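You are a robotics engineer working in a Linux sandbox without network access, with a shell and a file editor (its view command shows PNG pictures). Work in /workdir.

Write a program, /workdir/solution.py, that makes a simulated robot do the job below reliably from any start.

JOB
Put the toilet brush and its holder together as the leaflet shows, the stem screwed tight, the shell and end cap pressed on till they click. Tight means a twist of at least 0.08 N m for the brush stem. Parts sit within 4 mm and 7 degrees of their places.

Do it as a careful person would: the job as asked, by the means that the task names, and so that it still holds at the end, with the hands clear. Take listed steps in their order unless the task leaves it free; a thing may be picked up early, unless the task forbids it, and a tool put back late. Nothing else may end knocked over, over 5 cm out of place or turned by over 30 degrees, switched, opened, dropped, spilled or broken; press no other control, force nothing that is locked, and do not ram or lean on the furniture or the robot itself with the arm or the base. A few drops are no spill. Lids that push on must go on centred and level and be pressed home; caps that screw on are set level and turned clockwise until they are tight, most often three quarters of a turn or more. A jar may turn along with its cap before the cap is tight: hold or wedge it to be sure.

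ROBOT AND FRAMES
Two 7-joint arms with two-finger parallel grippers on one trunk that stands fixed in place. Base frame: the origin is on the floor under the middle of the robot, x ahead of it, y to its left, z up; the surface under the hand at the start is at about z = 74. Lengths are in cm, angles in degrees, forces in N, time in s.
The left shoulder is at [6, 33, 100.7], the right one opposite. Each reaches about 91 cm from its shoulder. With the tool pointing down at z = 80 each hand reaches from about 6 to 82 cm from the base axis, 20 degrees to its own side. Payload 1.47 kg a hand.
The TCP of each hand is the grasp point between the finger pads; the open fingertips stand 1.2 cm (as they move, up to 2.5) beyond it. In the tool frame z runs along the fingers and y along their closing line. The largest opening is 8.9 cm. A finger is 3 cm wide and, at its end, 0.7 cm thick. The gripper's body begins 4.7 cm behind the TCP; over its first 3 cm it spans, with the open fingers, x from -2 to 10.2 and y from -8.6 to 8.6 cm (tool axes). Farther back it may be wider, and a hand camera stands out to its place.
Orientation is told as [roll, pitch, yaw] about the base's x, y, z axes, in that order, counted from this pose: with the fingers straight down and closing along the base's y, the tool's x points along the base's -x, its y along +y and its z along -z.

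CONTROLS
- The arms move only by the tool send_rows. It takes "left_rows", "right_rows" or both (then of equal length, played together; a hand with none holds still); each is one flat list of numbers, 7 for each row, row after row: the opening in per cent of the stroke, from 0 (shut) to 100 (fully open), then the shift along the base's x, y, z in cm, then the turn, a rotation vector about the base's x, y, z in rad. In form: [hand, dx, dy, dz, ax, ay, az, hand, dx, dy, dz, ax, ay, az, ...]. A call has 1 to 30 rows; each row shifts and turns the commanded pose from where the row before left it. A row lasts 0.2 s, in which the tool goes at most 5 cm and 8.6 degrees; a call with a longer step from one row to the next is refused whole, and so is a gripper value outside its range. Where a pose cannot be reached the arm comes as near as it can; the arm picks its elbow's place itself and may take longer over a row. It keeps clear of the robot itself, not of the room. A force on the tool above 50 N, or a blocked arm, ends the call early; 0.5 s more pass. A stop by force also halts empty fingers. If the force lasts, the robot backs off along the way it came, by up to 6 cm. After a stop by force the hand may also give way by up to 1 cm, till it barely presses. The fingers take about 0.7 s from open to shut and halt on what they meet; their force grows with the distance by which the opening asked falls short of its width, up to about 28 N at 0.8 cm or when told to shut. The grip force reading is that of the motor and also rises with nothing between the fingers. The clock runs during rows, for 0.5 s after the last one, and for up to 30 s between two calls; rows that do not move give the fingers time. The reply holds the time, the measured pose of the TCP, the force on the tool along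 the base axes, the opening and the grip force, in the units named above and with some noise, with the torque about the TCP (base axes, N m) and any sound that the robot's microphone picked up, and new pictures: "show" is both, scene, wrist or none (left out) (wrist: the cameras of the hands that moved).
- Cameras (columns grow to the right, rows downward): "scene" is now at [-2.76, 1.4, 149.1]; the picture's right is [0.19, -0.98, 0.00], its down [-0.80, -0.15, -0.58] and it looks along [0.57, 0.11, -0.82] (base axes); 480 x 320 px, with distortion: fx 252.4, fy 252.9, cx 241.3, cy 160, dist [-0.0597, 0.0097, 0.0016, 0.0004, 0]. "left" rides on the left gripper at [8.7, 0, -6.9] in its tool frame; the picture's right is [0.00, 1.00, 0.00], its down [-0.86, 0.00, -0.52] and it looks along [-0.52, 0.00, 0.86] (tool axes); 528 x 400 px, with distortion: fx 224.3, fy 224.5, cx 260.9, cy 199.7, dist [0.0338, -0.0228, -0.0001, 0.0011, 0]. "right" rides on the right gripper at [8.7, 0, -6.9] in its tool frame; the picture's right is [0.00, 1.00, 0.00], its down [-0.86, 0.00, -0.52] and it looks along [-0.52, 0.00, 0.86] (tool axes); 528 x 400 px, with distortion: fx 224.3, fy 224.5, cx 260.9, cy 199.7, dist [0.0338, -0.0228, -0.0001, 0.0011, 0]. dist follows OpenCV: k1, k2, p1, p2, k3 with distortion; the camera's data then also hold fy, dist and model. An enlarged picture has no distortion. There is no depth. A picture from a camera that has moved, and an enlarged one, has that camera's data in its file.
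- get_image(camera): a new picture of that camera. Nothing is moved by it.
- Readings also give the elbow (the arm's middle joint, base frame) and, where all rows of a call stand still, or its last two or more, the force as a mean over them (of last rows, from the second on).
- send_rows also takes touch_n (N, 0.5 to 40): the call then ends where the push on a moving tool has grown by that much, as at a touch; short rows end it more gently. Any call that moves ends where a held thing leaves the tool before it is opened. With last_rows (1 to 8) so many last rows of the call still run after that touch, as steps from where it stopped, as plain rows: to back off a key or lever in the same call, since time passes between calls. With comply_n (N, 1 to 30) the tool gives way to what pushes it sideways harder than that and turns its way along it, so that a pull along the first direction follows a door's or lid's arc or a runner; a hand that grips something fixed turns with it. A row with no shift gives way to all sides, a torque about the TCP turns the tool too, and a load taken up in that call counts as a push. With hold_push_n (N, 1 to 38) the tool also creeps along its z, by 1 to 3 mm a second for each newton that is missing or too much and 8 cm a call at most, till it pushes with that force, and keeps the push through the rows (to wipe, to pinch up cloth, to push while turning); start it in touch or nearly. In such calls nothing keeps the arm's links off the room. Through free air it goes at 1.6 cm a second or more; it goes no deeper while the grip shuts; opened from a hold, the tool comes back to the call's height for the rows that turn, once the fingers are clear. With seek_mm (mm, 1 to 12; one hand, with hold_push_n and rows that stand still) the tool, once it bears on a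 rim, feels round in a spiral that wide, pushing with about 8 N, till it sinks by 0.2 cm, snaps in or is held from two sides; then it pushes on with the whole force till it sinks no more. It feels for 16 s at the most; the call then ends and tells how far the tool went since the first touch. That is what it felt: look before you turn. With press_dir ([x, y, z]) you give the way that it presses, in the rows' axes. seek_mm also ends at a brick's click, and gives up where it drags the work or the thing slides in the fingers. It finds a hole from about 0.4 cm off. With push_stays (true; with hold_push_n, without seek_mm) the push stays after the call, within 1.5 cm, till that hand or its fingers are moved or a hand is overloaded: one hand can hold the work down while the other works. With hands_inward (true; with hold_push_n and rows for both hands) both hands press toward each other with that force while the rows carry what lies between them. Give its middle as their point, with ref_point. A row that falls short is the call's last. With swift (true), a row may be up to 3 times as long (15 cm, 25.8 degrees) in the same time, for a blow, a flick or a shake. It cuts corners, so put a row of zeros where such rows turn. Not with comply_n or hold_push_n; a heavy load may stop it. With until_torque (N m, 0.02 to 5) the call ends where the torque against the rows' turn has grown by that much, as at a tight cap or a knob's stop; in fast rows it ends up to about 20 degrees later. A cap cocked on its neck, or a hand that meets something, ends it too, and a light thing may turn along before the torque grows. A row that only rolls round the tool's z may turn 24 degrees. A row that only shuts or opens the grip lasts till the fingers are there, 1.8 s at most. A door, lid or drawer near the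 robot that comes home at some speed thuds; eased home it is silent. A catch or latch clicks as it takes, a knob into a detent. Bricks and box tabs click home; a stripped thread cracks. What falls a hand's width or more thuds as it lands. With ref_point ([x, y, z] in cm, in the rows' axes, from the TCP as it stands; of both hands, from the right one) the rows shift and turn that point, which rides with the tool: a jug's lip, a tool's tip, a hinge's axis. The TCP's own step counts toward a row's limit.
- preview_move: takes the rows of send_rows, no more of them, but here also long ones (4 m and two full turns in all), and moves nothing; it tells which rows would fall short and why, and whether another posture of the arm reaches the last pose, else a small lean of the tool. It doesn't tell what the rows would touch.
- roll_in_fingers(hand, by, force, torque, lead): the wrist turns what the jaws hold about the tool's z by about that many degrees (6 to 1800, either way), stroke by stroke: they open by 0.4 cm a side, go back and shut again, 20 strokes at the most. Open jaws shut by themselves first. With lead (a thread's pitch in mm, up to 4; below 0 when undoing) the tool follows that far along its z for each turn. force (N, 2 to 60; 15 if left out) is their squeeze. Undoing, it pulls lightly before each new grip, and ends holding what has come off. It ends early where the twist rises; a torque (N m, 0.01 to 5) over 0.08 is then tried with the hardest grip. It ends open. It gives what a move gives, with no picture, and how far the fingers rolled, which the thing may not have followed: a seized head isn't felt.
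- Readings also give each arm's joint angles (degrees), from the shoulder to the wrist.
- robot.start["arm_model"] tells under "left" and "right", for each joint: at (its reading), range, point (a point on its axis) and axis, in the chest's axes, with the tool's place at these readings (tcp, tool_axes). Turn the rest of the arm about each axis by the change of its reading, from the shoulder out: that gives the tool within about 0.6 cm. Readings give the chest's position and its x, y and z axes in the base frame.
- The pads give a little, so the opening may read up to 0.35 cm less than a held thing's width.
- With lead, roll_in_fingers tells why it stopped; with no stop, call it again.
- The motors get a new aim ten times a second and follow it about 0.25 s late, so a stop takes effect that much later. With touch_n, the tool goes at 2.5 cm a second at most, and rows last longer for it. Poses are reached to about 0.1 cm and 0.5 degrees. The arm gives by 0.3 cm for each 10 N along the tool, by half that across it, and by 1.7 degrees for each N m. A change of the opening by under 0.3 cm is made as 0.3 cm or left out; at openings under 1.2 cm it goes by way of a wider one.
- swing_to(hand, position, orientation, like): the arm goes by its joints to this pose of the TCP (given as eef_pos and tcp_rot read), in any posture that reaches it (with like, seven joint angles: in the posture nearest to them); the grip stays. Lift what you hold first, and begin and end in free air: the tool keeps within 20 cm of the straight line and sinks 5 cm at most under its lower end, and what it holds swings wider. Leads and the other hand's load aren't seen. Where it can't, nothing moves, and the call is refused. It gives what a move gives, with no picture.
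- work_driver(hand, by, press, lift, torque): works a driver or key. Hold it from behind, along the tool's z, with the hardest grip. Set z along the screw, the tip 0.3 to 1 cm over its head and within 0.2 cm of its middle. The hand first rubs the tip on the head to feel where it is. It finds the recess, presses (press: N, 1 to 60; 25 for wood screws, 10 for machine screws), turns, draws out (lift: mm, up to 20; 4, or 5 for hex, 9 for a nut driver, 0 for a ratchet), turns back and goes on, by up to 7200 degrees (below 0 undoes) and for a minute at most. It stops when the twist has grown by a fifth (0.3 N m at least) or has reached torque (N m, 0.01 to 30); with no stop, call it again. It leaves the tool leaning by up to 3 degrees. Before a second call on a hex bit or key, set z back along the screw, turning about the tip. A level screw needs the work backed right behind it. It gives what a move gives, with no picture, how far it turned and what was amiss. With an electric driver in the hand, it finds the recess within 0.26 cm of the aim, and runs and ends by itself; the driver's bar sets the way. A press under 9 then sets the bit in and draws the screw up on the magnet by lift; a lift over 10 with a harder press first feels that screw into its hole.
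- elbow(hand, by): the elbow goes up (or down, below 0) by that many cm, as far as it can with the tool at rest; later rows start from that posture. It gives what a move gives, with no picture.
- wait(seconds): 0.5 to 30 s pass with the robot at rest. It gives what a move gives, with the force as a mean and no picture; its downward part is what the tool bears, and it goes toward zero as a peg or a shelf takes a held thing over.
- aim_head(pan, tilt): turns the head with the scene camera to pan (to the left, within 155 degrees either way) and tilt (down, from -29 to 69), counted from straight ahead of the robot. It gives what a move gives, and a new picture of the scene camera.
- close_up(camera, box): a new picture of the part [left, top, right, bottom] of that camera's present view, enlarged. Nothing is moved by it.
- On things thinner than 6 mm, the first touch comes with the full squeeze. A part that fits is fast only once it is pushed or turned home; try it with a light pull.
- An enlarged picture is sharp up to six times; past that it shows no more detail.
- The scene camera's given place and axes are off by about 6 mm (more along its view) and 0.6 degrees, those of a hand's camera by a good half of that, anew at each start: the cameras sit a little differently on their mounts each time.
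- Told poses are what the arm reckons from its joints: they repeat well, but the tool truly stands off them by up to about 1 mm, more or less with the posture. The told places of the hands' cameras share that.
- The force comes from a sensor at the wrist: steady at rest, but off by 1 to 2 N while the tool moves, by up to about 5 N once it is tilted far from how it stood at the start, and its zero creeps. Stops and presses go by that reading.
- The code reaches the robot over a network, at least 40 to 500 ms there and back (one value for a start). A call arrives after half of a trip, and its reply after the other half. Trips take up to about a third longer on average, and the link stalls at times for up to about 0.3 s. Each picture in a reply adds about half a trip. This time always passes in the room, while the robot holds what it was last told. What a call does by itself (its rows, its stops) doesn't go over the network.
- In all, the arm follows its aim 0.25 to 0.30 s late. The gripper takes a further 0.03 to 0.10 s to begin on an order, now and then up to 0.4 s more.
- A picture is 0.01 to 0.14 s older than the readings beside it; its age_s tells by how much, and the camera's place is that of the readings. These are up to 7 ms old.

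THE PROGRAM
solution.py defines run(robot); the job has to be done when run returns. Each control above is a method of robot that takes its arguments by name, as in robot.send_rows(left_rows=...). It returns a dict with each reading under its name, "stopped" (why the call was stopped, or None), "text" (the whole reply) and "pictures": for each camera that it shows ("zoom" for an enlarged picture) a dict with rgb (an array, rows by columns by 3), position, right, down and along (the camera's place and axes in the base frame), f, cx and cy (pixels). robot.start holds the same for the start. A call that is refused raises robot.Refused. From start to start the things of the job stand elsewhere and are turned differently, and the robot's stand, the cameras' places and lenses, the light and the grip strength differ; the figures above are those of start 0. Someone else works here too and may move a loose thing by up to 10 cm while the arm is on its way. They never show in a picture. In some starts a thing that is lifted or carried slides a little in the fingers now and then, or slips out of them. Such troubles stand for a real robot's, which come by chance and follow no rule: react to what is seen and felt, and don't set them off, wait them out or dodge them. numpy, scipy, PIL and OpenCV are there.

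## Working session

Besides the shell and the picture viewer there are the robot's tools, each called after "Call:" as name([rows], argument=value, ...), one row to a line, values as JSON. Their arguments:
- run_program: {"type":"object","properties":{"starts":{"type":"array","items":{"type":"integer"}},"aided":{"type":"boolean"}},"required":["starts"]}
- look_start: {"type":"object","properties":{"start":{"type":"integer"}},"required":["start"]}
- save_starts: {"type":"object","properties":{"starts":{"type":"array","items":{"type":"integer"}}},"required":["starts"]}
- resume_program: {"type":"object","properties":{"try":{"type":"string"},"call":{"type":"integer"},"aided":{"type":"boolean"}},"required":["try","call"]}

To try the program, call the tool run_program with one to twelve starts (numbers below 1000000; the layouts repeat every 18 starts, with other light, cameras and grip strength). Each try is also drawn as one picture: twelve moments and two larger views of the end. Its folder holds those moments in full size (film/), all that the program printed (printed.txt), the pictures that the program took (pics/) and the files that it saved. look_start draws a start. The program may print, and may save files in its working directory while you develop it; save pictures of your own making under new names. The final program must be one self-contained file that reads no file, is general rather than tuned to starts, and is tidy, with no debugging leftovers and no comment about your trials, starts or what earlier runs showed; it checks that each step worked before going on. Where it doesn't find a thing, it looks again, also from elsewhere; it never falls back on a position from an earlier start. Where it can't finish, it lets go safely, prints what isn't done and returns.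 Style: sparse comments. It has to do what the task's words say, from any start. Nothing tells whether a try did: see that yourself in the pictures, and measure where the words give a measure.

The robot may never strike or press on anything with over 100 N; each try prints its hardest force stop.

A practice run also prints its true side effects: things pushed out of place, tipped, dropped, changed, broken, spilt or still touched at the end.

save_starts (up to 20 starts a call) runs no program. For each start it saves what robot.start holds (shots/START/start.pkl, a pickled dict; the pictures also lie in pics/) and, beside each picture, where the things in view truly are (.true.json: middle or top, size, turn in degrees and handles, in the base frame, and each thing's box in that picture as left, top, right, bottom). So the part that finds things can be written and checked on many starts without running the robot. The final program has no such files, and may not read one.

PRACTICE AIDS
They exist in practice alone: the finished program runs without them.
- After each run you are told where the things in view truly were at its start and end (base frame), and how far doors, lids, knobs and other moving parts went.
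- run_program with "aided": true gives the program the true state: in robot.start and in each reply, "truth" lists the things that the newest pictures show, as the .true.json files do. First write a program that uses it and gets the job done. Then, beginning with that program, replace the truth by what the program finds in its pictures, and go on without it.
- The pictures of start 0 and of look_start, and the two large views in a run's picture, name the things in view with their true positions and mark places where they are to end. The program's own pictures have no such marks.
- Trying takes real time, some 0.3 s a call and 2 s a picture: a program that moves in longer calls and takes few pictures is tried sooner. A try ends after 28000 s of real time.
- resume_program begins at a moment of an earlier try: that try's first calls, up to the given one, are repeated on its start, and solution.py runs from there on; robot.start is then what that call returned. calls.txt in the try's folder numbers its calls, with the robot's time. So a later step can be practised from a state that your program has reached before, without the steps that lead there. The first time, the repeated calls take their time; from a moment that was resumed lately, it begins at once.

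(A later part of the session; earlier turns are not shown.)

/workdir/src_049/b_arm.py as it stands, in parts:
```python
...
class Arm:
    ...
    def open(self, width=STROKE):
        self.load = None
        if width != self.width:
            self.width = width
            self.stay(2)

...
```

Call:
run_program(starts=[1056,1057,1058,1059,1060,1061,1062,1063,1064,1065], aided=false)

```text
start 1056: the program ran to its end; ended at 7506 s after 3881 calls; force stops 0; side effects: none; picture: runs/051_start1056/film.png
truly, at the start (base frame, cm): holder foot middle [48.5, 15.3, 74.9], turned -134.0 degrees; drip cup middle [45.2, 42.7, 79.6], turned -20.0 degrees; brush head middle [41.4, 1.3, 75.0], turned 17.0 degrees; splash guard middle [51.0, 52.5, 76.0], turned 1.0 degrees; handle grip middle [53.8, -21.6, 79.0], turned -81.0 degrees; holder shell middle [31.6, 28.2, 76.9], turned -160.0 degrees; brush stem middle [49.6, -23.8, 83.0], turned -93.0 degrees; end cap middle [32.3, 17.3, 75.0], turned 84.0 degrees; brush parts board middle [39.9, -17.7, 75.6], turned -93.0 degrees; brush leaflet middle [73.3, 17.3, 87.3], turned -90.0 degrees; holder parts board middle [41.2, 45.3, 74.5], turned -94.0 degrees; cistern block box middle [56.0, -33.5, 78.1], turned -86.0 degrees
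truly, at the end (base frame, cm): holder foot middle [48.6, 15.7, 74.9], turned -130.0 degrees; drip cup middle [48.5, 15.7, 81.7], turned 48.0 degrees; brush head middle [48.5, 15.7, 84.2], turned 47.0 degrees; splash guard middle [48.5, 15.6, 87.7], turned 85.0 degrees; handle grip middle [53.8, -21.6, 79.0], turned -81.0 degrees; holder shell middle [48.6, 15.7, 80.1], turned 50.0 degrees; brush stem middle [48.5, 15.7, 98.3], turned -40.0 degrees; end cap middle [32.3, 17.3, 75.0], turned 84.0 degrees; cistern block box middle [56.0, -33.5, 78.1], turned -86.0 degrees; brush parts board middle [39.9, -17.7, 75.6], turned -93.0 degrees; yellow display tray left front ear middle [51.1, -48.9, 74.1], turned to 0.0 degrees (shut 90.0, open 0.0); holder parts board middle [41.2, 45.3, 74.5], turned -94.0 degrees; bleach ticket middle [48.6, 77.2, 77.1], turned -90.0 degrees; cistern block box middle [65.0, -33.0, 78.1], turned -96.0 degrees; small toilet cleaner bottle middle [61.5, 70.1, 82.9], turned 78.0 degrees; toilet cleaner ticket middle [53.4, 77.2, 77.1], turned -90.0 degrees
truly, parts that move: yellow display tray left inner wall turns from 90 (shut) to 0 (open) degrees: 0 at the start, 0 to 0 on the way, 0 at the end; yellow display tray left front ear turns from 90 (shut) to 0 (open) degrees: 0 at the start, 0 to 0 on the way, 0 at the end; yellow display tray left wall top turns from 90 (shut) to 0 (open) degrees: 0 at the start, 0 to 0 on the way, 0 at the end; yellow display tray left outer wall turns from 90 (shut) to 0 (open) degrees: 0 at the start, 0 to 0 on the way, 0 at the end; yellow display tray left back ear turns from 90 (shut) to 0 (open) degrees: 0 at the start, 0 to 0 on the way, 0 at the end
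 was seen
stem: the guard could not be put in its place
guard: it is not where it was seen
guard: it is not where it was seen
guard: it is not where it was seen
guard: it is not where it was seen
guard: it is not where it was seen
guard: it is not where it was seen
guard: it is not where it was seen
guard: it is not where it was seen
guard: it is not where it was seen
guard: it is not where it was seen
guard: it is not where it was seen
guard: it is not where it was seen
stem: the guard could not be put in its place
guard: it is not where it was seen
guard: it is not where it was seen
guard: it is not where it was seen
guard: it is not where it was seen
guard: it is not where it was seen
guard: it is not where it was seen
guard: it is not where it was seen
guard: it is not where it was seen
guard: it is not where it was seen
guard: it is not where it was seen
guard: it is not where it was seen
guard: it is not where it was seen
stem: the guard could not be put in its place
guard: it is not where it was seen
guard: it is not where it was seen
guard: it is not where it was seen
guard: it is not where it was seen
guard: it is not where it was seen
guard: it is not where it was seen
guard: it is not where it was seen
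guard: it is not where it was seen
guard: it is not where it was seen
guard: it is not where it was seen
guard: it is not where it was seen
guard: it is not where it was seen
stem: the guard could not be put in its place
guard: it is not where it was seen
guard: it is not where it was seen
guard: it is not where it was seen
guard: it is not where it was seen
guard: it is not where it was seen
guard: it is not where it was seen
guard: it is not where it was seen
guard: it is not where it was seen
guard: it is not where it was seen
guard: it is not where it was seen
guard: it is not where it was seen
guard: it is not where it was seen
stem: the guard could not be put in its place
guard: it is not where it was seen
guard: it is not where it was seen
guard: it is not where it was seen
guard: it is not where it was seen
guard: it is not where it was seen
guard: it is not where it was seen
guard: it is not where it was seen
guard: it is not where it was seen
guard: it is not where it was seen
guard: it is not where it was seen
guard: it is not where it was seen
guard: it is not where it was seen
stem: the guard could not be put in its place
Stopped: the stem could not be put in its place.
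Not done. These are not in their places: guard, stem, grip, cap.

start 1057: the program ran to its end; ended at 581 s after 442 calls; force stops 0; side effects: none; picture: runs/051_start1057/film.png
truly, at the start (base frame, cm): holder foot middle [49.5, 22.5, 74.9], turned 1.0 degrees; drip cup middle [38.8, 52.1, 79.6], turned -92.0 degrees; brush head middle [39.5, 7.9, 80.9], turned 49.0 degrees; splash guard middle [32.9, 34.4, 75.2], turned 33.0 degrees; handle grip middle [49.7, 6.9, 78.2], turned -68.0 degrees; holder shell middle [54.8, 50.5, 77.6], turned 74.0 degrees; brush stem middle [55.6, -18.6, 83.0], turned -89.0 degrees; end cap middle [59.5, 2.1, 75.0], turned -98.0 degrees; brush parts board middle [45.5, -13.3, 75.6], turned -89.0 degrees; cistern block box middle [56.0, -28.5, 78.1], turned -86.0 degrees; brush leaflet middle [74.5, 21.1, 87.3], turned -85.0 degrees; cistern block box middle [65.0, -28.0, 78.1], turned -96.0 degrees; holder parts board middle [38.8, 52.1, 74.5], turned -92.0 degrees; yellow display tray left inner wall middle [60.5, -38.1, 74.1], turned to 0.0 degrees (shut 90.0, open 0.0); yellow display tray left front ear middle [51.1, -43.9, 74.1], turned to 0.0 degrees (shut 90.0, open 0.0); yellow display tray left wall top middle [60.5, -41.0, 74.1], turned to 0.0 degrees (shut 90.0, open 0.0)
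truly, at the end (base frame, cm): holder foot middle [49.5, 22.5, 74.9], turned 1.0 degrees; drip cup middle [49.6, 22.5, 81.7], turned 179.0 degrees; brush head middle [49.6, 22.6, 84.2], turned 0.0 degrees; splash guard middle [49.6, 22.5, 87.0], turned -1.0 degrees; handle grip middle [49.6, 22.6, 101.3], turned -136.0 degrees; holder shell middle [49.5, 22.5, 80.1], turned -179.0 degrees; brush stem middle [49.6, 22.6, 98.3], turned 66.0 degrees; end cap middle [49.6, 22.6, 106.6], turned -69.0 degrees; cistern block box middle [56.0, -28.5, 78.1], turned -86.0 degrees; holder parts board middle [38.8, 52.1, 74.5], turned -92.0 degrees; yellow display tray left front ear middle [51.1, -43.9, 74.1], turned to 0.0 degrees (shut 90.0, open 0.0); yellow display tray left inner wall middle [60.5, -38.1, 74.1], turned to 0.0 degrees (shut 90.0, open 0.0); cistern block box middle [65.0, -28.0, 78.1], turned -96.0 degrees; brush parts board middle [45.5, -13.3, 75.6], turned -89.0 degrees; yellow display tray left wall top middle [60.5, -41.0, 74.1], turned to 0.0 degrees (shut 90.0, open 0.0); yellow display tray left outer wall middle [60.5, -44.0, 74.1], turned to 0.0 degrees (shut 90.0, open 0.0)
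truly, parts that move: yellow display tray left inner wall turns from 90 (shut) to 0 (open) degrees: 0 at the start, 0 to 0 on the way, 0 at the end; yellow display tray left front ear turns from 90 (shut) to 0 (open) degrees: 0 at the start, 0 to 0 on the way, 0 at the end; yellow display tray left wall top turns from 90 (shut) to 0 (open) degrees: 0 at the start, 0 to 0 on the way, 0 at the end; yellow display tray left outer wall turns from 90 (shut) to 0 (open) degrees: 0 at the start, 0 to 0 on the way, 0 at the end; yellow display tray front wall turns from 90 (shut) to 0 (open) degrees: 0 at the start, 0 to 0 on the way, 0 at the end; yellow display tray left back ear turns from 90 (shut) to 0 (open) degrees: 0 at the start, 0 to 0 on the way, 0 at the end
The brush and its holder are put together.

start 1058: the program ran to its end; ended at 683 s after 460 calls; force stops 0; side effects: none; picture: runs/051_start1058/film.png
truly, at the start (base frame, cm): holder foot middle [52.6, 6.6, 74.9], turned 97.0 degrees; drip cup middle [48.3, 44.8, 79.6], turned 48.0 degrees; brush head middle [40.1, -32.5, 81.0], turned -51.0 degrees; splash guard middle [59.9, 40.1, 76.0], turned 84.0 degrees; handle grip middle [48.9, -24.3, 79.0], turned -80.0 degrees; holder shell middle [48.4, 21.7, 76.9], turned 123.0 degrees; brush stem middle [56.0, -23.4, 83.0], turned -100.0 degrees; end cap middle [66.9, -17.5, 75.0], turned 70.0 degrees; brush leaflet middle [77.1, 15.6, 87.3], turned -90.0 degrees; brush parts board middle [47.1, -16.3, 75.6], turned -100.0 degrees; cistern block box middle [61.0, -38.5, 78.1], turned -86.0 degrees; holder parts board middle [45.6, 41.9, 74.5], turned -93.0 degrees; cistern block box middle [70.0, -38.0, 78.1], turned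 -96.0 degrees
truly, at the end (base frame, cm): holder foot middle [52.9, 6.6, 74.9], turned 98.0 degrees; drip cup middle [52.9, 6.6, 81.7], turned -84.0 degrees; brush head middle [52.9, 6.5, 84.2], turned -84.0 degrees; splash guard middle [52.9, 6.5, 87.0], turned 96.0 degrees; handle grip middle [53.0, 6.5, 101.3], turned -62.0 degrees; holder shell middle [52.9, 6.6, 80.1], turned 98.0 degrees; brush stem middle [52.9, 6.5, 98.3], turned -83.0 degrees; end cap middle [52.9, 6.5, 106.6], turned 43.0 degrees; cistern block box middle [61.0, -38.5, 78.1], turned -86.0 degrees; bleach ticket middle [53.6, 72.2, 77.1], turned -90.0 degrees; brush parts board middle [47.1, -16.3, 75.6], turned -100.0 degrees; holder parts board middle [45.6, 41.9, 74.5], turned -93.0 degrees
truly, parts that move: yellow display tray left inner wall turns from 90 (shut) to 0 (open) degrees: 0 at the start, 0 to 0 on the way, 0 at the end; yellow display tray left front ear turns from 90 (shut) to 0 (open) degrees: 0 at the start, 0 to 0 on the way, 0 at the end; yellow display tray left wall top turns from 90 (shut) to 0 (open) degrees: 0 at the start, 0 to 0 on the way, 0 at the end; yellow display tray left outer wall turns from 90 (shut) to 0 (open) degrees: 0 at the start, 0 to 0 on the way, 0 at the end; yellow display tray front wall turns from 90 (shut) to 0 (open) degrees: 0 at the start, 0 to 0 on the way, 0 at the end; yellow display tray left back ear turns from 90 (shut) to 0 (open) degrees: 0 at the start, 0 to 0 on the way, 0 at the end
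stem: it slipped out of the fingers
The brush and its holder are put together.

start 1059: the program ran to its end; ended at 651 s after 491 calls; force stops 0; side effects: none; picture: runs/051_start1059/film.png
truly, at the start (base frame, cm): holder foot middle [53.9, 23.2, 74.9], turned -26.0 degrees; drip cup middle [52.0, 50.7, 79.6], turned -41.0 degrees; brush head middle [78.3, -4.0, 80.9], turned 86.0 degrees; splash guard middle [48.2, 36.1, 75.2], turned -2.0 degrees; handle grip middle [38.5, -7.1, 79.0], turned -24.0 degrees; holder shell middle [69.1, 57.1, 77.1], turned -173.0 degrees; brush stem middle [58.7, -12.6, 83.0], turned -97.0 degrees; end cap middle [62.7, 10.1, 75.0], turned 77.0 degrees; brush parts board middle [49.4, -5.9, 75.6], turned -97.0 degrees; holder parts board middle [49.9, 52.7, 74.5], turned -95.0 degrees; cistern block box middle [66.0, -28.5, 78.1], turned -86.0 degrees; brush leaflet middle [82.1, 25.4, 87.3], turned -91.0 degrees; cistern block box middle [75.0, -28.0, 78.1], turned -96.0 degrees; yellow display tray left front ear middle [61.1, -43.9, 74.1], turned to 0.0 degrees (shut 90.0, open 0.0); yellow display tray left inner wall middle [70.5, -38.0, 74.1], turned to 0.0 degrees (shut 90.0, open 0.0)
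truly, at the end (base frame, cm): holder foot middle [53.7, 23.5, 74.9], turned -22.0 degrees; drip cup middle [53.8, 23.5, 81.7], turned -23.0 degrees; brush head middle [53.8, 23.4, 84.2], turned -23.0 degrees; splash guard middle [53.8, 23.6, 87.0], turned -23.0 degrees; handle grip middle [53.7, 23.4, 101.3], turned 45.0 degrees; holder shell middle [53.7, 23.5, 80.1], turned -22.0 degrees; brush stem middle [53.8, 23.4, 98.3], turned 24.0 degrees; end cap middle [53.8, 23.4, 106.6], turned -123.0 degrees; holder parts board middle [49.9, 52.7, 74.5], turned -95.0 degrees; cistern block box middle [66.0, -28.5, 78.1], turned -86.0 degrees; yellow display tray left front ear middle [61.1, -43.9, 74.1], turned to 0.0 degrees (shut 90.0, open 0.0)
truly, parts that move: yellow display tray left front ear turns from 90 (shut) to 0 (open) degrees: 0 at the start, 0 to 0 on the way, 0 at the end; yellow display tray left inner wall turns from 90 (shut) to 0 (open) degrees: 0 at the start, 0 to 0 on the way, 0 at the end; yellow display tray left wall top turns from 90 (shut) to 0 (open) degrees: 0 at the start, 0 to 0 on the way, 0 at the end; yellow display tray left outer wall turns from 90 (shut) to 0 (open) degrees: 0 at the start, 0 to 0 on the way, 0 at the end; yellow display tray left back ear turns from 90 (shut) to 0 (open) degrees: 0 at the start, 0 to 0 on the way, 0 at the end; yellow display tray front wall turns from 90 (shut) to 0 (open) degrees: 0 at the start, 0 to 0 on the way, 0 at the end
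guard: the fingers did not get hold of it
The brush and its holder are put together.

start 1060: the program ran to its end; ended at 697 s after 535 calls; force stops 0; side effects: none; picture: runs/051_start1060/film.png
truly, at the start (base frame, cm): holder foot middle [47.6, 12.7, 74.9], turned -162.0 degrees; drip cup middle [43.4, 43.0, 79.6], turned 138.0 degrees; brush head middle [26.4, 2.5, 80.9], turned 157.0 degrees; splash guard middle [36.7, 27.1, 75.2], turned -41.0 degrees; handle grip middle [35.9, 12.7, 78.2], turned 22.0 degrees; holder shell middle [62.5, 48.0, 77.3], turned 49.0 degrees; brush stem middle [50.5, -21.4, 83.0], turned -92.0 degrees; end cap middle [42.0, -2.9, 75.0], turned -77.0 degrees; brush parts board middle [40.6, -15.6, 75.6], turned -92.0 degrees; cistern block box middle [56.0, -33.5, 78.1], turned -86.0 degrees; brush leaflet middle [70.4, 11.5, 87.3], turned -89.0 degrees; cistern block box middle [65.0, -33.0, 78.1], turned -96.0 degrees; holder parts board middle [43.5, 46.3, 74.5], turned -91.0 degrees; yellow display tray left inner wall middle [60.5, -43.1, 74.1], turned to 0.0 degrees (shut 90.0, open 0.0); yellow display tray left front ear middle [51.1, -48.9, 74.1], turned to 0.0 degrees (shut 90.0, open 0.0)
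truly, at the end (base frame, cm): holder foot middle [47.9, 12.9, 74.9], turned -157.0 degrees; drip cup middle [47.9, 12.9, 81.7], turned -159.0 degrees; brush head middle [47.9, 12.9, 84.2], turned -160.0 degrees; splash guard middle [47.9, 12.9, 87.0], turned -160.0 degrees; handle grip middle [47.9, 12.9, 101.3], turned 86.0 degrees; holder shell middle [47.9, 12.9, 80.1], turned -157.0 degrees; brush stem middle [47.9, 12.9, 98.3], turned 51.0 degrees; end cap middle [47.9, 12.9, 106.6], turned -9.0 degrees; cistern block box middle [56.0, -33.5, 78.1], turned -86.0 degrees; yellow display tray left front ear middle [51.1, -48.9, 74.1], turned to 0.0 degrees (shut 90.0, open 0.0); holder parts board middle [43.5, 46.3, 74.5], turned -91.0 degrees; brush parts board middle [40.6, -15.6, 75.6], turned -92.0 degrees; bleach ticket middle [48.6, 77.2, 77.1], turned -90.0 degrees; cistern block box middle [65.0, -33.0, 78.1], turned -96.0 degrees; small toilet cleaner bottle middle [61.5, 70.1, 82.9], turned 78.0 degrees; toilet cleaner ticket middle [53.4, 77.2, 77.1], turned -90.0 degrees
truly, parts that move: yellow display tray left inner wall turns from 90 (shut) to 0 (open) degrees: 0 at the start, 0 to 0 on the way, 0 at the end; yellow display tray left front ear turns from 90 (shut) to 0 (open) degrees: 0 at the start, 0 to 0 on the way, 0 at the end; yellow display tray left wall top turns from 90 (shut) to 0 (open) degrees: 0 at the start, 0 to 0 on the way, 0 at the end; yellow display tray left outer wall turns from 90 (shut) to 0 (open) degrees: 0 at the start, 0 to 0 on the way, 0 at the end; yellow display tray left back ear turns from 90 (shut) to 0 (open) degrees: 0 at the start, 0 to 0 on the way, 0 at the end
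stem: it is not tight yet
The brush and its holder are put together.

start 1061: the program ran to its end; ended at 656 s after 475 calls; force stops 0; side effects: none; picture: runs/051_start1061/film.png
truly, at the start (base frame, cm): holder foot middle [50.3, 8.9, 74.9], turned 172.0 degrees; drip cup middle [48.1, 36.0, 79.6], turned 144.0 degrees; brush head middle [57.1, -0.7, 80.9], turned -72.0 degrees; splash guard middle [35.4, 21.8, 75.2], turned -10.0 degrees; handle grip middle [66.5, -21.1, 78.2], turned 48.0 degrees; holder shell middle [52.3, 23.8, 76.9], turned -7.0 degrees; brush stem middle [51.3, -27.0, 83.0], turned -88.0 degrees; end cap middle [33.0, -2.9, 75.0], turned -2.0 degrees; brush parts board middle [41.0, -21.9, 75.6], turned -88.0 degrees; cistern block box middle [56.0, -38.5, 78.1], turned -86.0 degrees; brush leaflet middle [73.9, 9.2, 87.3], turned -100.0 degrees; holder parts board middle [43.5, 41.0, 74.5], turned -90.0 degrees; cistern block box middle [65.0, -38.0, 78.1], turned -96.0 degrees; yellow display tray left front ear middle [51.1, -53.9, 74.1], turned to 0.0 degrees (shut 90.0, open 0.0); yellow display tray left inner wall middle [60.5, -48.1, 74.1], turned to 0.0 degrees (shut 90.0, open 0.0)
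truly, at the end (base frame, cm): holder foot middle [50.5, 9.1, 74.9], turned 175.0 degrees; drip cup middle [50.6, 9.1, 81.7], turned 173.0 degrees; brush head middle [50.6, 9.0, 84.2], turned -7.0 degrees; splash guard middle [50.7, 9.2, 87.0], turned -8.0 degrees; handle grip middle [50.7, 9.0, 101.3], turned 167.0 degrees; holder shell middle [50.5, 9.1, 80.1], turned -5.0 degrees; brush stem middle [50.6, 9.0, 98.3], turned -63.0 degrees; end cap middle [50.6, 9.0, 106.6], turned 14.0 degrees; cistern block box middle [56.0, -38.5, 78.1], turned -86.0 degrees; brush parts board middle [41.0, -21.9, 75.6], turned -88.0 degrees; bleach ticket middle [48.6, 72.2, 77.1], turned -90.0 degrees; toilet cleaner ticket middle [53.4, 72.2, 77.1], turned -90.0 degrees; small toilet cleaner bottle middle [61.5, 65.1, 82.9], turned 78.0 degrees; cistern block box middle [65.0, -38.0, 78.1], turned -96.0 degrees; yellow display tray left front ear middle [51.1, -53.9, 74.1], turned to 0.0 degrees (shut 90.0, open 0.0); small floor cleaner bottle middle [61.6, 74.0, 82.9], turned -100.0 degrees
truly, parts that move: yellow display tray left front ear turns from 90 (shut) to 0 (open) degrees: 0 at the start, 0 to 0 on the way, 0 at the end; yellow display tray left inner wall turns from 90 (shut) to 0 (open) degrees: 0 at the start, 0 to 0 on the way, 0 at the end; yellow display tray left wall top turns from 90 (shut) to 0 (open) degrees: 0 at the start, 0 to 0 on the way, 0 at the end; yellow display tray left outer wall turns from 90 (shut) to 0 (open) degrees: 0 at the start, 0 to 0 on the way, 0 at the end; yellow display tray left back ear turns from 90 (shut) to 0 (open) degrees: 0 at the start, 0 to 0 on the way, 0 at the end
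The brush and its holder are put together.

start 1062: the program ran to its end; ended at 746 s after 463 calls; force stops 0; side effects: none; picture: runs/051_start1062/film.png
truly, at the start (base frame, cm): holder foot middle [49.0, 13.1, 74.9], turned -173.0 degrees; drip cup middle [44.3, 42.8, 79.6], turned -140.0 degrees; brush head middle [39.4, 2.3, 80.9], turned 11.0 degrees; splash guard middle [36.9, 26.4, 75.2], turned -109.0 degrees; handle grip middle [53.3, 3.2, 78.2], turned 65.0 degrees; holder shell middle [49.8, 28.6, 76.9], turned 97.0 degrees; brush stem middle [55.2, -21.0, 83.0], turned -92.0 degrees; end cap middle [60.0, 0.6, 75.0], turned -93.0 degrees; brush parts board middle [45.4, -15.2, 75.6], turned -92.0 degrees; cistern block box middle [61.0, -33.5, 78.1], turned -86.0 degrees; holder parts board middle [47.2, 46.2, 74.5], turned -94.0 degrees; cistern block box middle [70.0, -33.0, 78.1], turned -96.0 degrees; yellow display tray left inner wall middle [65.5, -43.1, 74.1], turned to 0.0 degrees (shut 90.0, open 0.0); yellow display tray left front ear middle [56.1, -48.9, 74.1], turned to 0.0 degrees (shut 90.0, open 0.0); brush leaflet middle [78.2, 14.3, 87.3], turned -92.0 degrees; yellow display tray left wall top middle [65.5, -46.0, 74.1], turned to 0.0 degrees (shut 90.0, open 0.0)
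truly, at the end (base frame, cm): holder foot middle [49.0, 13.0, 74.9], turned -173.0 degrees; drip cup middle [49.0, 13.1, 81.7], turned -174.0 degrees; brush head middle [49.0, 13.0, 84.2], turned 6.0 degrees; splash guard middle [49.1, 13.1, 87.0], turned -174.0 degrees; handle grip middle [49.0, 13.0, 101.3], turned 46.0 degrees; holder shell middle [49.0, 13.0, 80.1], turned -173.0 degrees; brush stem middle [49.0, 13.0, 98.3], turned 24.0 degrees; end cap middle [49.0, 13.0, 106.6], turned -158.0 degrees; cistern block box middle [61.0, -33.5, 78.1], turned -86.0 degrees; brush parts board middle [45.4, -15.2, 75.6], turned -92.0 degrees; holder parts board middle [47.2, 46.2, 74.5], turned -94.0 degrees; yellow display tray left front ear middle [56.1, -48.9, 74.1], turned to 0.0 degrees (shut 90.0, open 0.0); bleach ticket middle [53.6, 77.2, 77.1], turned -90.0 degrees
truly, parts that move: yellow display tray left inner wall turns from 90 (shut) to 0 (open) degrees: 0 at the start, 0 to 0 on the way, 0 at the end; yellow display tray left front ear turns from 90 (shut) to 0 (open) degrees: 0 at the start, 0 to 0 on the way, 0 at the end; yellow display tray left wall top turns from 90 (shut) to 0 (open) degrees: 0 at the start, 0 to 0 on the way, 0 at the end; yellow display tray left outer wall turns from 90 (shut) to 0 (open) degrees: 0 at the start, 0 to 0 on the way, 0 at the end; yellow display tray left back ear turns from 90 (shut) to 0 (open) degrees: 0 at the start, 0 to 0 on the way, 0 at the end
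The brush and its holder are put together.

start 1063: the program ran to its end; ended at 1094 s after 665 calls; force stops 0; side effects: none; picture: runs/051_start1063/film.png
truly, at the start (base frame, cm): holder foot middle [48.2, 15.6, 74.9], turned -49.0 degrees; drip cup middle [46.4, 47.2, 79.6], turned -93.0 degrees; brush head middle [31.3, 7.9, 80.9], turned -104.0 degrees; splash guard middle [53.7, 34.0, 75.7], turned 112.0 degrees; handle grip middle [64.7, -10.4, 75.1], turned -97.0 degrees; holder shell middle [40.4, 33.4, 77.3], turned -26.0 degrees; brush stem middle [54.0, -17.0, 83.0], turned -99.0 degrees; end cap middle [39.2, -25.7, 75.0], turned -22.0 degrees; brush parts board middle [45.0, -10.0, 75.6], turned -99.0 degrees; brush leaflet middle [74.6, 20.2, 87.3], turned -87.0 degrees; cistern block box middle [61.0, -33.5, 78.1], turned -86.0 degrees; holder parts board middle [46.4, 47.2, 74.5], turned -93.0 degrees; cistern block box middle [70.0, -33.0, 78.1], turned -96.0 degrees
truly, at the end (base frame, cm): holder foot middle [48.7, 15.9, 74.9], turned -47.0 degrees; drip cup middle [48.7, 15.8, 81.7], turned 131.0 degrees; brush head middle [48.8, 15.7, 84.2], turned -51.0 degrees; splash guard middle [48.7, 15.8, 87.0], turned 131.0 degrees; handle grip middle [48.8, 15.7, 101.3], turned 135.0 degrees; holder shell middle [48.7, 15.9, 80.1], turned -48.0 degrees; brush stem middle [48.8, 15.7, 98.3], turned 88.0 degrees; end cap middle [48.8, 15.7, 106.6], turned 23.0 degrees; cistern block box middle [61.0, -33.6, 78.1], turned -85.0 degrees; holder parts board middle [46.4, 47.2, 74.5], turned -93.0 degrees; yellow display tray left front ear middle [56.1, -48.9, 74.1], turned to 0.0 degrees (shut 90.0, open 0.0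); bleach ticket middle [53.6, 77.2, 77.1], turned -90.0 degrees
truly, parts that move: yellow display tray left front ear turns from 90 (shut) to 0 (open) degrees: 0 at the start, 0 to 0 on the way, 0 at the end; yellow display tray left inner wall turns from 90 (shut) to 0 (open) degrees: 0 at the start, 0 to 0 on the way, 0 at the end; yellow display tray left wall top turns from 90 (shut) to 0 (open) degrees: 0 at the start, 0 to 0 on the way, 0 at the end; yellow display tray left outer wall turns from 90 (shut) to 0 (open) degrees: 0 at the start, 0 to 0 on the way, 0 at the end; yellow display tray left back ear turns from 90 (shut) to 0 (open) degrees: 0 at the start, 0 to 0 on the way, 0 at the end; yellow display tray front wall turns from 90 (shut) to 0 (open) degrees: 0 at the start, 0 to 0 on the way, 0 at the end
stem: it slipped out of the fingers
stem: it had to be pushed to a freer spot
stem: something is in the way of the fingers
stem: it had to be pushed to a freer spot
stem: it had to be pushed to a freer spot
grip: it had to be pushed to a freer spot
The brush and its holder are put together.

start 1064: the program ran to its end; ended at 646 s after 419 calls; force stops 0; side effects: none; picture: runs/051_start1064/film.png
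truly, at the start (base frame, cm): holder foot middle [54.2, 15.6, 74.9], turned -145.0 degrees; drip cup middle [47.3, 46.9, 79.6], turned -84.0 degrees; brush head middle [35.0, 7.3, 80.9], turned -76.0 degrees; splash guard middle [53.0, 33.8, 75.6], turned -105.0 degrees; handle grip middle [43.3, 4.4, 78.2], turned 44.0 degrees; holder shell middle [64.7, 50.9, 77.4], turned -129.0 degrees; brush stem middle [55.2, -24.0, 83.0], turned -96.0 degrees; end cap middle [52.6, 4.3, 75.0], turned -129.0 degrees; brush parts board middle [45.8, -17.6, 75.6], turned -96.0 degrees; cistern block box middle [61.0, -33.5, 78.1], turned -86.0 degrees; brush leaflet middle [75.1, 18.9, 87.3], turned -90.0 degrees; cistern block box middle [70.0, -33.0, 78.1], turned -96.0 degrees; holder parts board middle [47.3, 46.9, 74.5], turned -84.0 degrees; yellow display tray left front ear middle [56.1, -48.9, 74.1], turned to 0.0 degrees (shut 90.0, open 0.0); yellow display tray left inner wall middle [65.5, -43.1, 74.1], turned to 0.0 degrees (shut 90.0, open 0.0)
truly, at the end (base frame, cm): holder foot middle [54.3, 15.5, 74.9], turned -144.0 degrees; drip cup middle [54.2, 15.5, 81.7], turned -146.0 degrees; brush head middle [54.1, 15.4, 84.2], turned -146.0 degrees; splash guard middle [54.2, 15.5, 87.0], turned -146.0 degrees; handle grip middle [54.1, 15.5, 101.3], turned 90.0 degrees; holder shell middle [54.3, 15.5, 80.1], turned -144.0 degrees; brush stem middle [54.1, 15.4, 98.3], turned 27.0 degrees; end cap middle [54.1, 15.4, 106.6], turned -81.0 degrees; cistern block box middle [61.0, -33.5, 78.1], turned -86.0 degrees; brush parts board middle [45.8, -17.6, 75.6], turned -96.0 degrees; holder parts board middle [47.3, 46.9, 74.5], turned -84.0 degrees; yellow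 display tray left front ear middle [56.1, -48.9, 74.1], turned to 0.0 degrees (shut 90.0, open 0.0); bleach ticket middle [53.6, 77.2, 77.1], turned -90.0 degrees
truly, parts that move: yellow display tray left front ear turns from 90 (shut) to 0 (open) degrees: 0 at the start, 0 to 0 on the way, 0 at the end; yellow display tray left inner wall turns from 90 (shut) to 0 (open) degrees: 0 at the start, 0 to 0 on the way, 0 at the end; yellow display tray left wall top turns from 90 (shut) to 0 (open) degrees: 0 at the start, 0 to 0 on the way, 0 at the end; yellow display tray left outer wall turns from 90 (shut) to 0 (open) degrees: 0 at the start, 0 to 0 on the way, 0 at the end; yellow display tray front wall turns from 90 (shut) to 0 (open) degrees: 0 at the start, 0 to 0 on the way, 0 at the end; yellow display tray left back ear turns from 90 (shut) to 0 (open) degrees: 0 at the start, 0 to 0 on the way, 0 at the end
The brush and its holder are put together.

start 1065: the program ran to its end; ended at 723 s after 555 calls; force stops 0; side effects: none; picture: runs/051_start1065/film.png
truly, at the start (base frame, cm): holder foot middle [48.2, 9.6, 74.9], turned 131.0 degrees; drip cup middle [41.9, 39.8, 79.6], turned -84.0 degrees; brush head middle [40.2, -2.7, 80.9], turned -35.0 degrees; splash guard middle [32.2, 22.7, 75.2], turned -3.0 degrees; handle grip middle [28.8, 7.1, 78.2], turned -98.0 degrees; holder shell middle [22.9, 36.6, 77.2], turned -88.0 degrees; brush stem middle [48.9, -27.1, 83.0], turned -87.0 degrees; end cap middle [30.7, -31.4, 75.8], turned -159.0 degrees; brush parts board middle [38.6, -22.1, 75.6], turned -87.0 degrees; brush leaflet middle [71.2, 8.9, 87.3], turned -94.0 degrees; holder parts board middle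 [41.9, 39.8, 74.5], turned -84.0 degrees; cistern block box middle [56.0, -38.5, 78.1], turned -86.0 degrees; cistern block box middle [65.0, -38.0, 78.1], turned -96.0 degrees
truly, at the end (base frame, cm): holder foot middle [48.4, 9.7, 74.9], turned 132.0 degrees; drip cup middle [48.4, 9.7, 81.7], turned 130.0 degrees; brush head middle [48.4, 9.6, 84.2], turned -49.0 degrees; splash guard middle [48.4, 9.6, 87.0], turned -50.0 degrees; handle grip middle [48.4, 9.6, 101.3], turned -115.0 degrees; holder shell middle [48.4, 9.7, 80.1], turned -48.0 degrees; brush stem middle [48.4, 9.6, 98.3], turned -56.0 degrees; end cap middle [48.4, 9.6, 106.6], turned -114.0 degrees; cistern block box middle [56.0, -38.5, 78.1], turned -86.0 degrees; brush parts board middle [38.6, -22.1, 75.6], turned -87.0 degrees; bleach ticket middle [48.6, 72.2, 77.1], turned -90.0 degrees; toilet cleaner ticket middle [53.4, 72.2, 77.1], turned -90.0 degrees; small toilet cleaner bottle middle [61.5, 65.1, 82.9], turned 78.0 degrees; cistern block box middle [65.0, -38.0, 78.1], turned -96.0 degrees; yellow display tray left front ear middle [51.1, -53.9, 74.1], turned to 0.0 degrees (shut 90.0, open 0.0); small floor cleaner bottle middle [61.6, 74.0, 82.9], turned -100.0 degrees
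truly, parts that move: yellow display tray left inner wall turns from 90 (shut) to 0 (open) degrees: 0 at the start, 0 to 0 on the way, 0 at the end; yellow display tray left front ear turns from 90 (shut) to 0 (open) degrees: 0 at the start, 0 to 0 on the way, 0 at the end; yellow display tray left wall top turns from 90 (shut) to 0 (open) degrees: 0 at the start, 0 to 0 on the way, 0 at the end; yellow display tray left outer wall turns from 90 (shut) to 0 (open) degrees: 0 at the start, 0 to 0 on the way, 0 at the end; yellow display tray left back ear turns from 90 (shut) to 0 (open) degrees: 0 at the start, 0 to 0 on the way, 0 at the end; yellow display tray front wall turns from 90 (shut) to 0 (open) degrees: 0 at the start, 0 to 0 on the way, 0 at the end
shell: it slipped out of the fingers
stem: it is not tight yet
The brush and its holder are put together.
```

```bash
cd /workdir; cp -r src src_051; head -20 runs/051_start1056/printed.txt; ls runs/051_start1056 runs/051_start1056/pics | head -20; ls runs/051_start1056/pics | wc -l; grep -n roll_in runs/051_start1056/calls.txt | head -20
```

```text
head: no hand can bring it to its place
head: no hand can bring it to its place
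head: no hand can bring it to its place
guard: it is not where it was seen
guard: it is not where it was seen
guard: it is not where it was seen
guard: it is not where it was seen
guard: it is not where it was seen
guard: it is not where it was seen
guard: it is not where it was seen
guard: it is not where it was seen
guard: it is not where it was seen
guard: it is not where it was seen
guard: it is not where it was seen
guard: it is not where it was seen
guard: it is not where it was seen
stem: the guard could not be put in its place
guard: it is not where it was seen
guard: it is not where it was seen
guard: it is not where it was seen
runs/051_start1056:
calls.txt
film
film.png
pics
printed.txt
solution.py

runs/051_start1056/pics:
000_left.json
000_left.png
000_right.json
000_right.png
000_scene.json
000_scene.png
001_scene.json
001_scene.png
007_left.json
007_left.png
010_left.json
3878
364:364 631.7 s roll_in_fingers
368:368 670.0 s roll_in_fingers
372:372 696.2 s roll_in_fingers
669:669 1273.5 s roll_in_fingers
962:962 1844.2 s roll_in_fingers
1255:1255 2407.6 s roll_in_fingers
1547:1547 2981.2 s roll_in_fingers
1841:1841 3556.4 s roll_in_fingers
2135:2135 4111.9 s roll_in_fingers
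2429:2429 4671.7 s roll_in_fingers
2720:2720 5235.4 s roll_in_fingers
3013:3013 5811.0 s roll_in_fingers
3306:3306 6383.3 s roll_in_fingers
3600:3600 6959.8 s roll_in_fingers
```

View /workdir/runs/051_start1056/film.png

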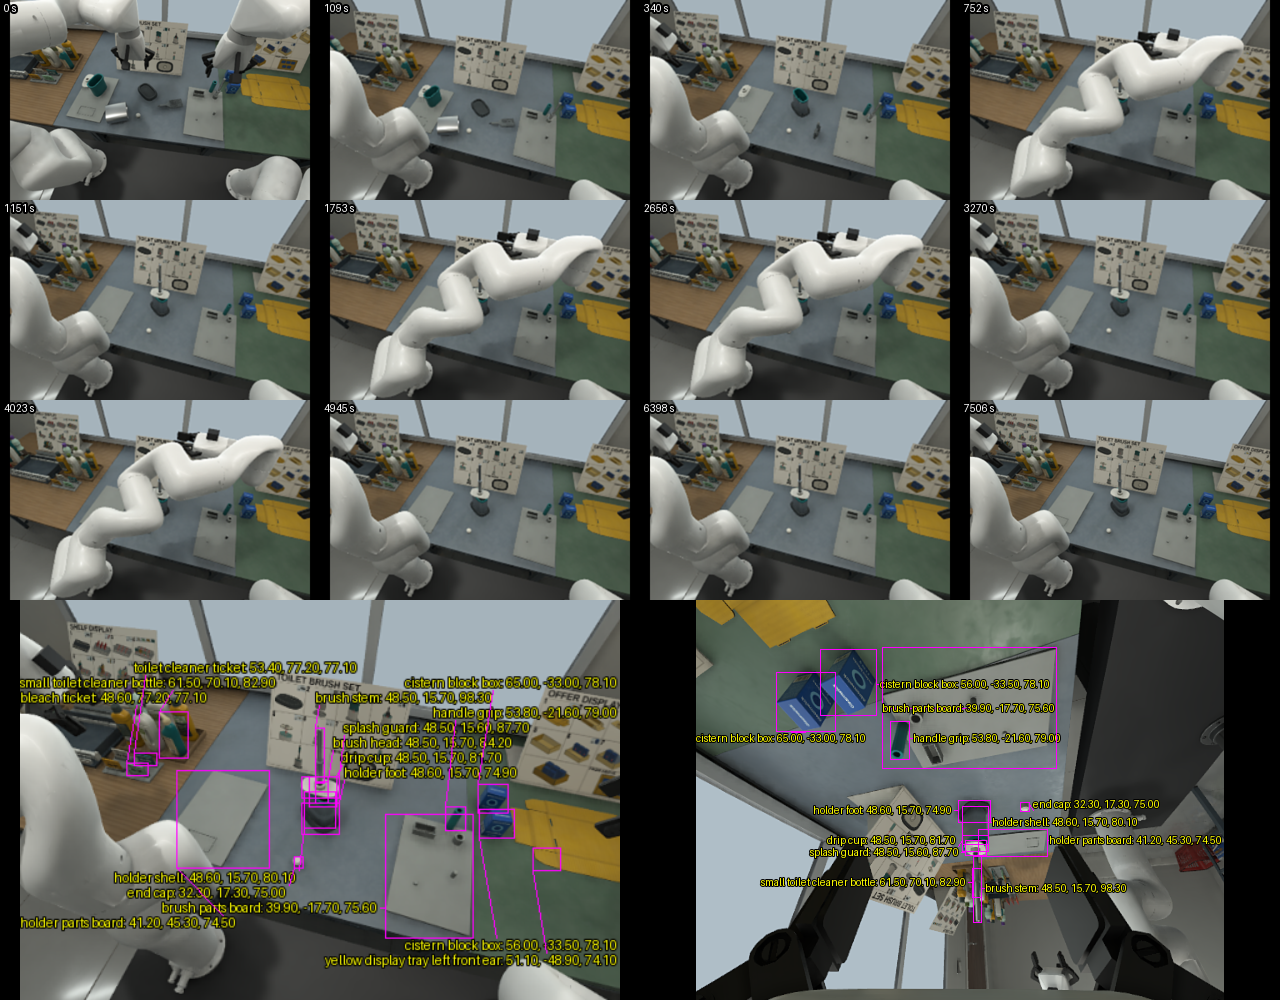

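```bash
cd /workdir; sed -n 372,440p runs/051_start1056/calls.txt | tr '\n' ';'; echo; cat mont.py; ls runs/051_start1056/pics | grep -E '^(39|40|41|42)[0-9]_.*png' | tr '\n' ' '
```

```text
372 696.2 s roll_in_fingers;373 697.8 s send_rows;374 700.2 s send_rows;375 703.0 s swing_to;376 705.1 s swing_to;377 708.3 s send_rows;378 710.1 s send_rows;379 710.6 s close_up;380 711.4 s close_up;381 712.2 s close_up;382 713.2 s close_up;383 713.9 s close_up;384 714.7 s close_up;385 715.7 s close_up;386 716.5 s close_up;387 717.2 s close_up;388 718.2 s close_up;389 718.9 s close_up;390 719.6 s close_up;391 720.5 s close_up;392 721.2 s close_up;393 722.0 s close_up;394 722.8 s close_up;395 723.5 s close_up;396 724.2 s close_up;397 729.1 s send_rows;398 734.2 s swing_to;399 736.3 s swing_to;400 738.4 s swing_to;401 744.0 s send_rows;402 744.5 s close_up;403 745.2 s close_up;404 752.0 s send_rows;405 754.0 s swing_to;406 756.3 s swing_to;407 758.3 s swing_to;408 760.1 s send_rows;409 760.6 s close_up;410 761.4 s close_up;411 762.1 s close_up;412 763.1 s close_up;413 763.8 s close_up;414 764.5 s close_up;415 765.4 s close_up;416 766.1 s close_up;417 766.8 s close_up;418 771.6 s send_rows;419 776.8 s swing_to;420 778.8 s swing_to;421 780.9 s swing_to;422 786.6 s send_rows;423 787.1 s close_up;424 787.9 s close_up;425 794.6 s send_rows;426 796.7 s swing_to;427 798.8 s swing_to;428 801.0 s swing_to;429 802.4 s send_rows;430 804.2 s send_rows;431 804.7 s close_up;432 805.4 s close_up;433 806.1 s close_up;434 807.1 s close_up;435 807.9 s close_up;436 808.6 s close_up;437 809.4 s close_up;438 810.2 s close_up;439 810.9 s close_up;440 815.5 s send_rows;
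import sys
from PIL import Image, ImageDraw
def mont(out,files,cols=2,scale=1,label=True):
    ims=[Image.open(f).convert('RGB') for f in files]
    ims=[i.resize((int(i.width*scale),int(i.height*scale)),Image.LANCZOS) for i in ims]
    w=max(i.width for i in ims);h=max(i.height for i in ims)
    rows=(len(ims)+cols-1)//cols
    M=Image.new('RGB',(w*cols,h*rows))
    for k,i in enumerate(ims):
        if label: ImageDraw.Draw(i).text((2,2),files[k][-32:],fill=(255,255,0))
        M.paste(i,((k%cols)*w,(k//cols)*h))
    M.save(out)
if __name__=='__main__':
    mont(sys.argv[1],sys.argv[4:],int(sys.argv[2]),float(sys.argv[3]))
403_zoom.png 404_zoom.png 405_zoom.png 411_zoom.png 412_zoom.png 413_zoom.png 416_zoom.png 417_zoom.png 418_zoom.png 427_zoom.png 428_zoom.png 429_zoom.png 
```

```bash
cd /workdir && ls runs/051_start1056/pics | grep png | sed 's/_.*//' | sort -n | uniq | awk '$1>=380 && $1<=720' | tr '\n' ' '; echo; python3 - <<'E'
import glob,re,os
calls=[l.split() for l in open('runs/051_start1056/calls.txt')]
pc=[int(c[0]) for c in calls if c[3] in('close_up','get_image','aim_head')]
fs=sorted([f for f in glob.glob('runs/051_start1056/pics/*.png') if not os.path.basename(f).startswith('000')],key=lambda f:int(os.path.basename(f).split('_')[0]))
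print(len(pc),len(fs))
for c,f in zip(pc,fs):
    if 390<=c<=425: print(c,f)
E
```

```text
386 387 388 403 404 405 411 412 413 416 417 418 427 428 429 430 431 432 433 434 435 436 437 438 439 440 441 442 443 444 450 451 458 459 460 461 462 463 464 465 466 472 473 481 482 483 484 485 486 487 488 489 495 496 504 505 506 507 508 509 510 511 512 518 519 527 528 529 530 531 532 533 534 535 541 542 550 551 552 553 554 555 556 557 558 564 565 573 574 575 576 577 578 579 580 581 587 588 595 596 597 598 599 600 601 602 603 610 611 618 619 620 621 622 623 624 625 626 633 634 641 642 643 644 645 646 647 648 649 655 656 663 664 665 666 667 668 669 670 671 677 678 685 686 687 688 689 690 691 692 693 700 701 708 709 710 711 712 713 714 715 716 
1936 1936
390 runs/051_start1056/pics/438_zoom.png
391 runs/051_start1056/pics/439_zoom.png
392 runs/051_start1056/pics/440_zoom.png
393 runs/051_start1056/pics/441_zoom.png
394 runs/051_start1056/pics/442_zoom.png
395 runs/051_start1056/pics/443_zoom.png
396 runs/051_start1056/pics/444_zoom.png
402 runs/051_start1056/pics/450_zoom.png
403 runs/051_start1056/pics/451_zoom.png
409 runs/051_start1056/pics/458_zoom.png
410 runs/051_start1056/pics/459_zoom.png
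411 runs/051_start1056/pics/460_zoom.png
412 runs/051_start1056/pics/461_zoom.png
413 runs/051_start1056/pics/462_zoom.png
414 runs/051_start1056/pics/463_zoom.png
415 runs/051_start1056/pics/464_zoom.png
416 runs/051_start1056/pics/465_zoom.png
417 runs/051_start1056/pics/466_zoom.png
423 runs/051_start1056/pics/472_zoom.png
424 runs/051_start1056/pics/473_zoom.png
```

```bash
cd /workdir && P=runs/051_start1056/pics; python3 mont.py pics/m1.png 3 0.9 $P/442_zoom.png $P/443_zoom.png $P/444_zoom.png $P/450_zoom.png $P/451_zoom.png; cat $P/450_zoom.json; echo; cat $P/451_zoom.json
```

```text
{"position": [47.57, 0.6, 80.75], "right": [-0.997, 0.0766, -0.0076], "down": [-0.0462, -0.5157, 0.8555], "along": [0.0617, 0.8533, 0.5177], "f": 926.8, "cx": 255.2, "cy": 310.0, "age_s": 0.024}
{"position": [-2.6, 2.03, 149.48], "right": [0.2582, -0.9661, 0.0], "down": [-0.7619, -0.2037, -0.6148], "along": [0.5939, 0.1588, -0.7887], "f": 1483.6, "cx": 266.6, "cy": 247.7, "age_s": 0.034}
```

View /workdir/pics/m1.png

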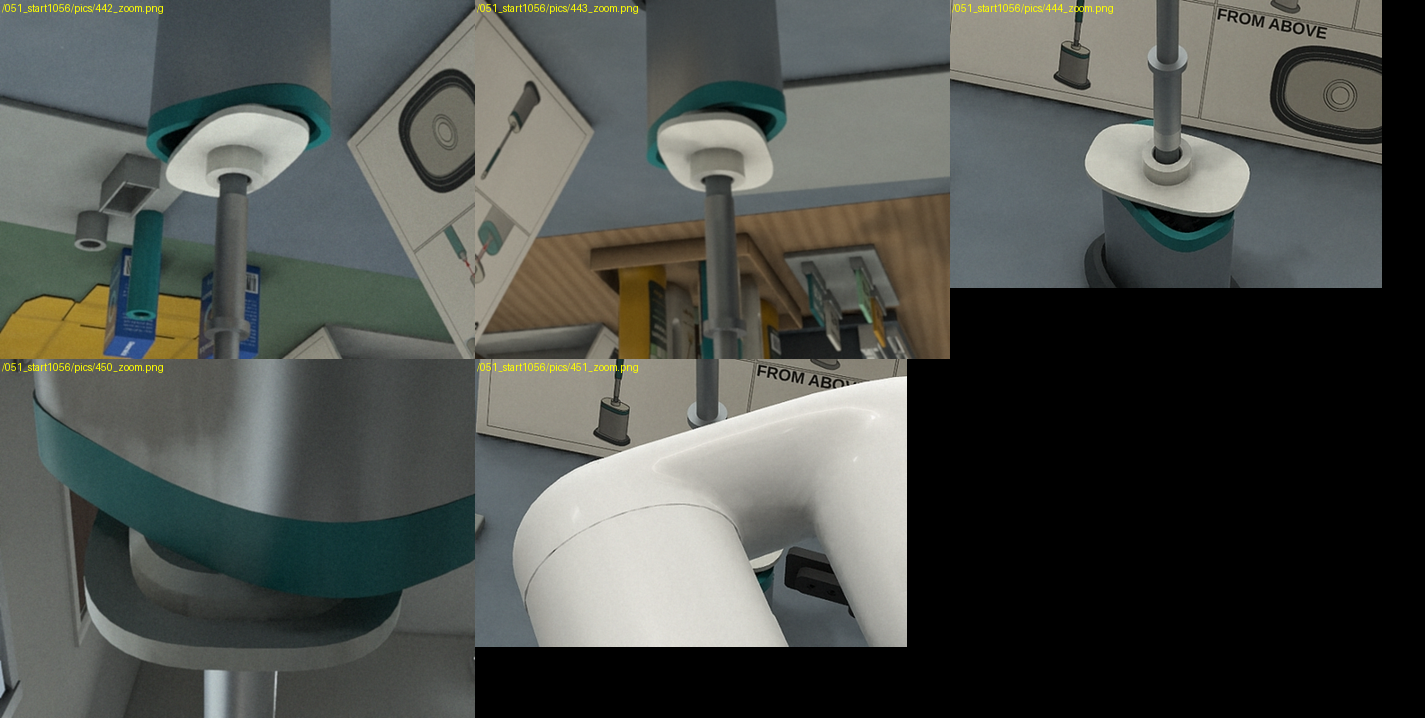

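```bash
cd /workdir && cat ed.py; cat mk2.sh; echo ---; cat dev/mkres.py; echo ---; cat dev/y3.py; echo ---; ls -la dev | awk '{print $5,$9}' | tr '\n' ';'
```

```text
import sys
def sub(f, a, b, n=1):
    s = open(f).read()
    assert s.count(a) >= 1, ('missing', f, a[:60])
    assert n == 0 or s.count(a) == n, ('count', s.count(a), f, a[:60])
    open(f, 'w').write(s.replace(a, b))
def cut(f, a, b, new):
    s = open(f).read(); assert s.count(a) == 1, ('start', s.count(a), a); i = s.index(a); j = s.index(b, i + 1) if b else len(s)
    open(f, 'w').write(s[:i] + new + s[j:])
G, A, S, C, P, V, F, W, M, L, J = ['/workdir/src/%s.py' % n for n in ('a_geo', 'b_arm', 'c_shape', 'bb_grasp', 'd_parts', 'e_view', 'f_find', 'g_scene', 'h_move', 'i_plan', 'j_job')]
cat "$@" dev/log.py dev/tail2.py > solution.py
---
import pickle, sys, base64
run, call = sys.argv[1], int(sys.argv[2])
st = pickle.load(open(f'/workdir/runs/{run}/start.pkl', 'rb'))
V = [v for v in pickle.load(open(f'/workdir/runs/{run}/vis.pkl', 'rb')) if v['n'] <= call][-1]
blob = base64.b64encode(pickle.dumps(dict(model=st['arm_model'], poses=V['after'], cams=V['cams'], mounted=V['mounted'], clutter=V['clutter'])))
open('/workdir/dev/state.py', 'w').write(f'''
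import pickle, base64
STATE = pickle.loads(base64.b64decode({blob!r}))
def restore(robot):
    pics = {{}}
    for side in ('left', 'right'):
        r = robot.get_image(camera=side); pics.update(r['pictures'])
    robot.start.update(robot.wait(seconds=0.5)); robot.start['pictures'] = pics; robot.start['arm_model'] = STATE['model']
    job = Job(robot); sc = job.scene
    for n, p in STATE['poses'].items(): sc.things[n].pose = p
    for c in sc.cameras.values(): c.error, c.table_tint = STATE['cams'][c.name]
    sc.mounted = [sc.things[n] for n in STATE['mounted']]; sc.clutter = STATE['clutter']
    for t in sc.mounted: t.freedom = MOUNTED
    return job
''')
print(V['n'], V['mounted'])
---
def run(robot):
    job = restore(robot); sc = job.scene
    sc.things['cup'].pose = None
    try:
        for n in ('cup', 'head'): job.mount(sc.things[n])
    except Setback as e: print('END', e)
    job.withdraw()
---
 ;4096 .;4096 ..;1507 aid.py;1481 armmodel.py;4642 base0.py;479 bulge.sh;2563 c1.py;416 carry.sh;485 clicks.py;474 dbg.py;1116 drops.py;415 env.py;1668 fake.py;85334 final_039.py;447 fixres.py;392 hist.py;3331 kin0.py;1592 legs.py;3671 log.py;1113 mkres.py;5835 model.py;1904 model2.py;208 msgs.sh;1374 odd.py;3564 off.py;269 plan_all.sh;944 rig1.py;999 rolls.py;2970 rp.py;25473 scene0.pkl;39897 scene1.pkl;43497 scene10.pkl;41169 scene12.pkl;21273 scene13.pkl;52737 scene14.pkl;25809 scene15.pkl;34977 scene2.pkl;56769 scene3.pkl;25617 scene4.pkl;16977 scene5.pkl;22929 scene6.pkl;21993 scene7.pkl;19017 scene8.pkl;27321 scene9.pkl;251 seg.sh;82476 state.py;1486 t1.py;922 t10.py;447 t11.py;744 t12.py;1858 t13.py;631 t14.py;2401 t15.py;805 t16.py;967 t17.py;809 t18.py;1560 t19.py;1618 t2.py;1082 t20.py;1853 t21.py;736 t22.py;1023 t23.py;1245 t3.py;1425 t30.py;734 t31.py;1308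 t32.py;632 t4.py;2033 t40.py;889 t41.py;889 t5.py;858 t6.py;1009 t7.py;710 t8.py;2092 t9.py;148 tail.py;434 tail2.py;583 x1.py;1913 x10.py;1036 x11.py;583 x12.py;1537 x13.py;325 x14.py;1340 x2.py;1387 x3.py;1445 x4.py;410 x5.py;1823 x6.py;4724 x7.py;4755 x8.py;2083 x9.py;226 y1.py;220 y2.py;217 y3.py;
```

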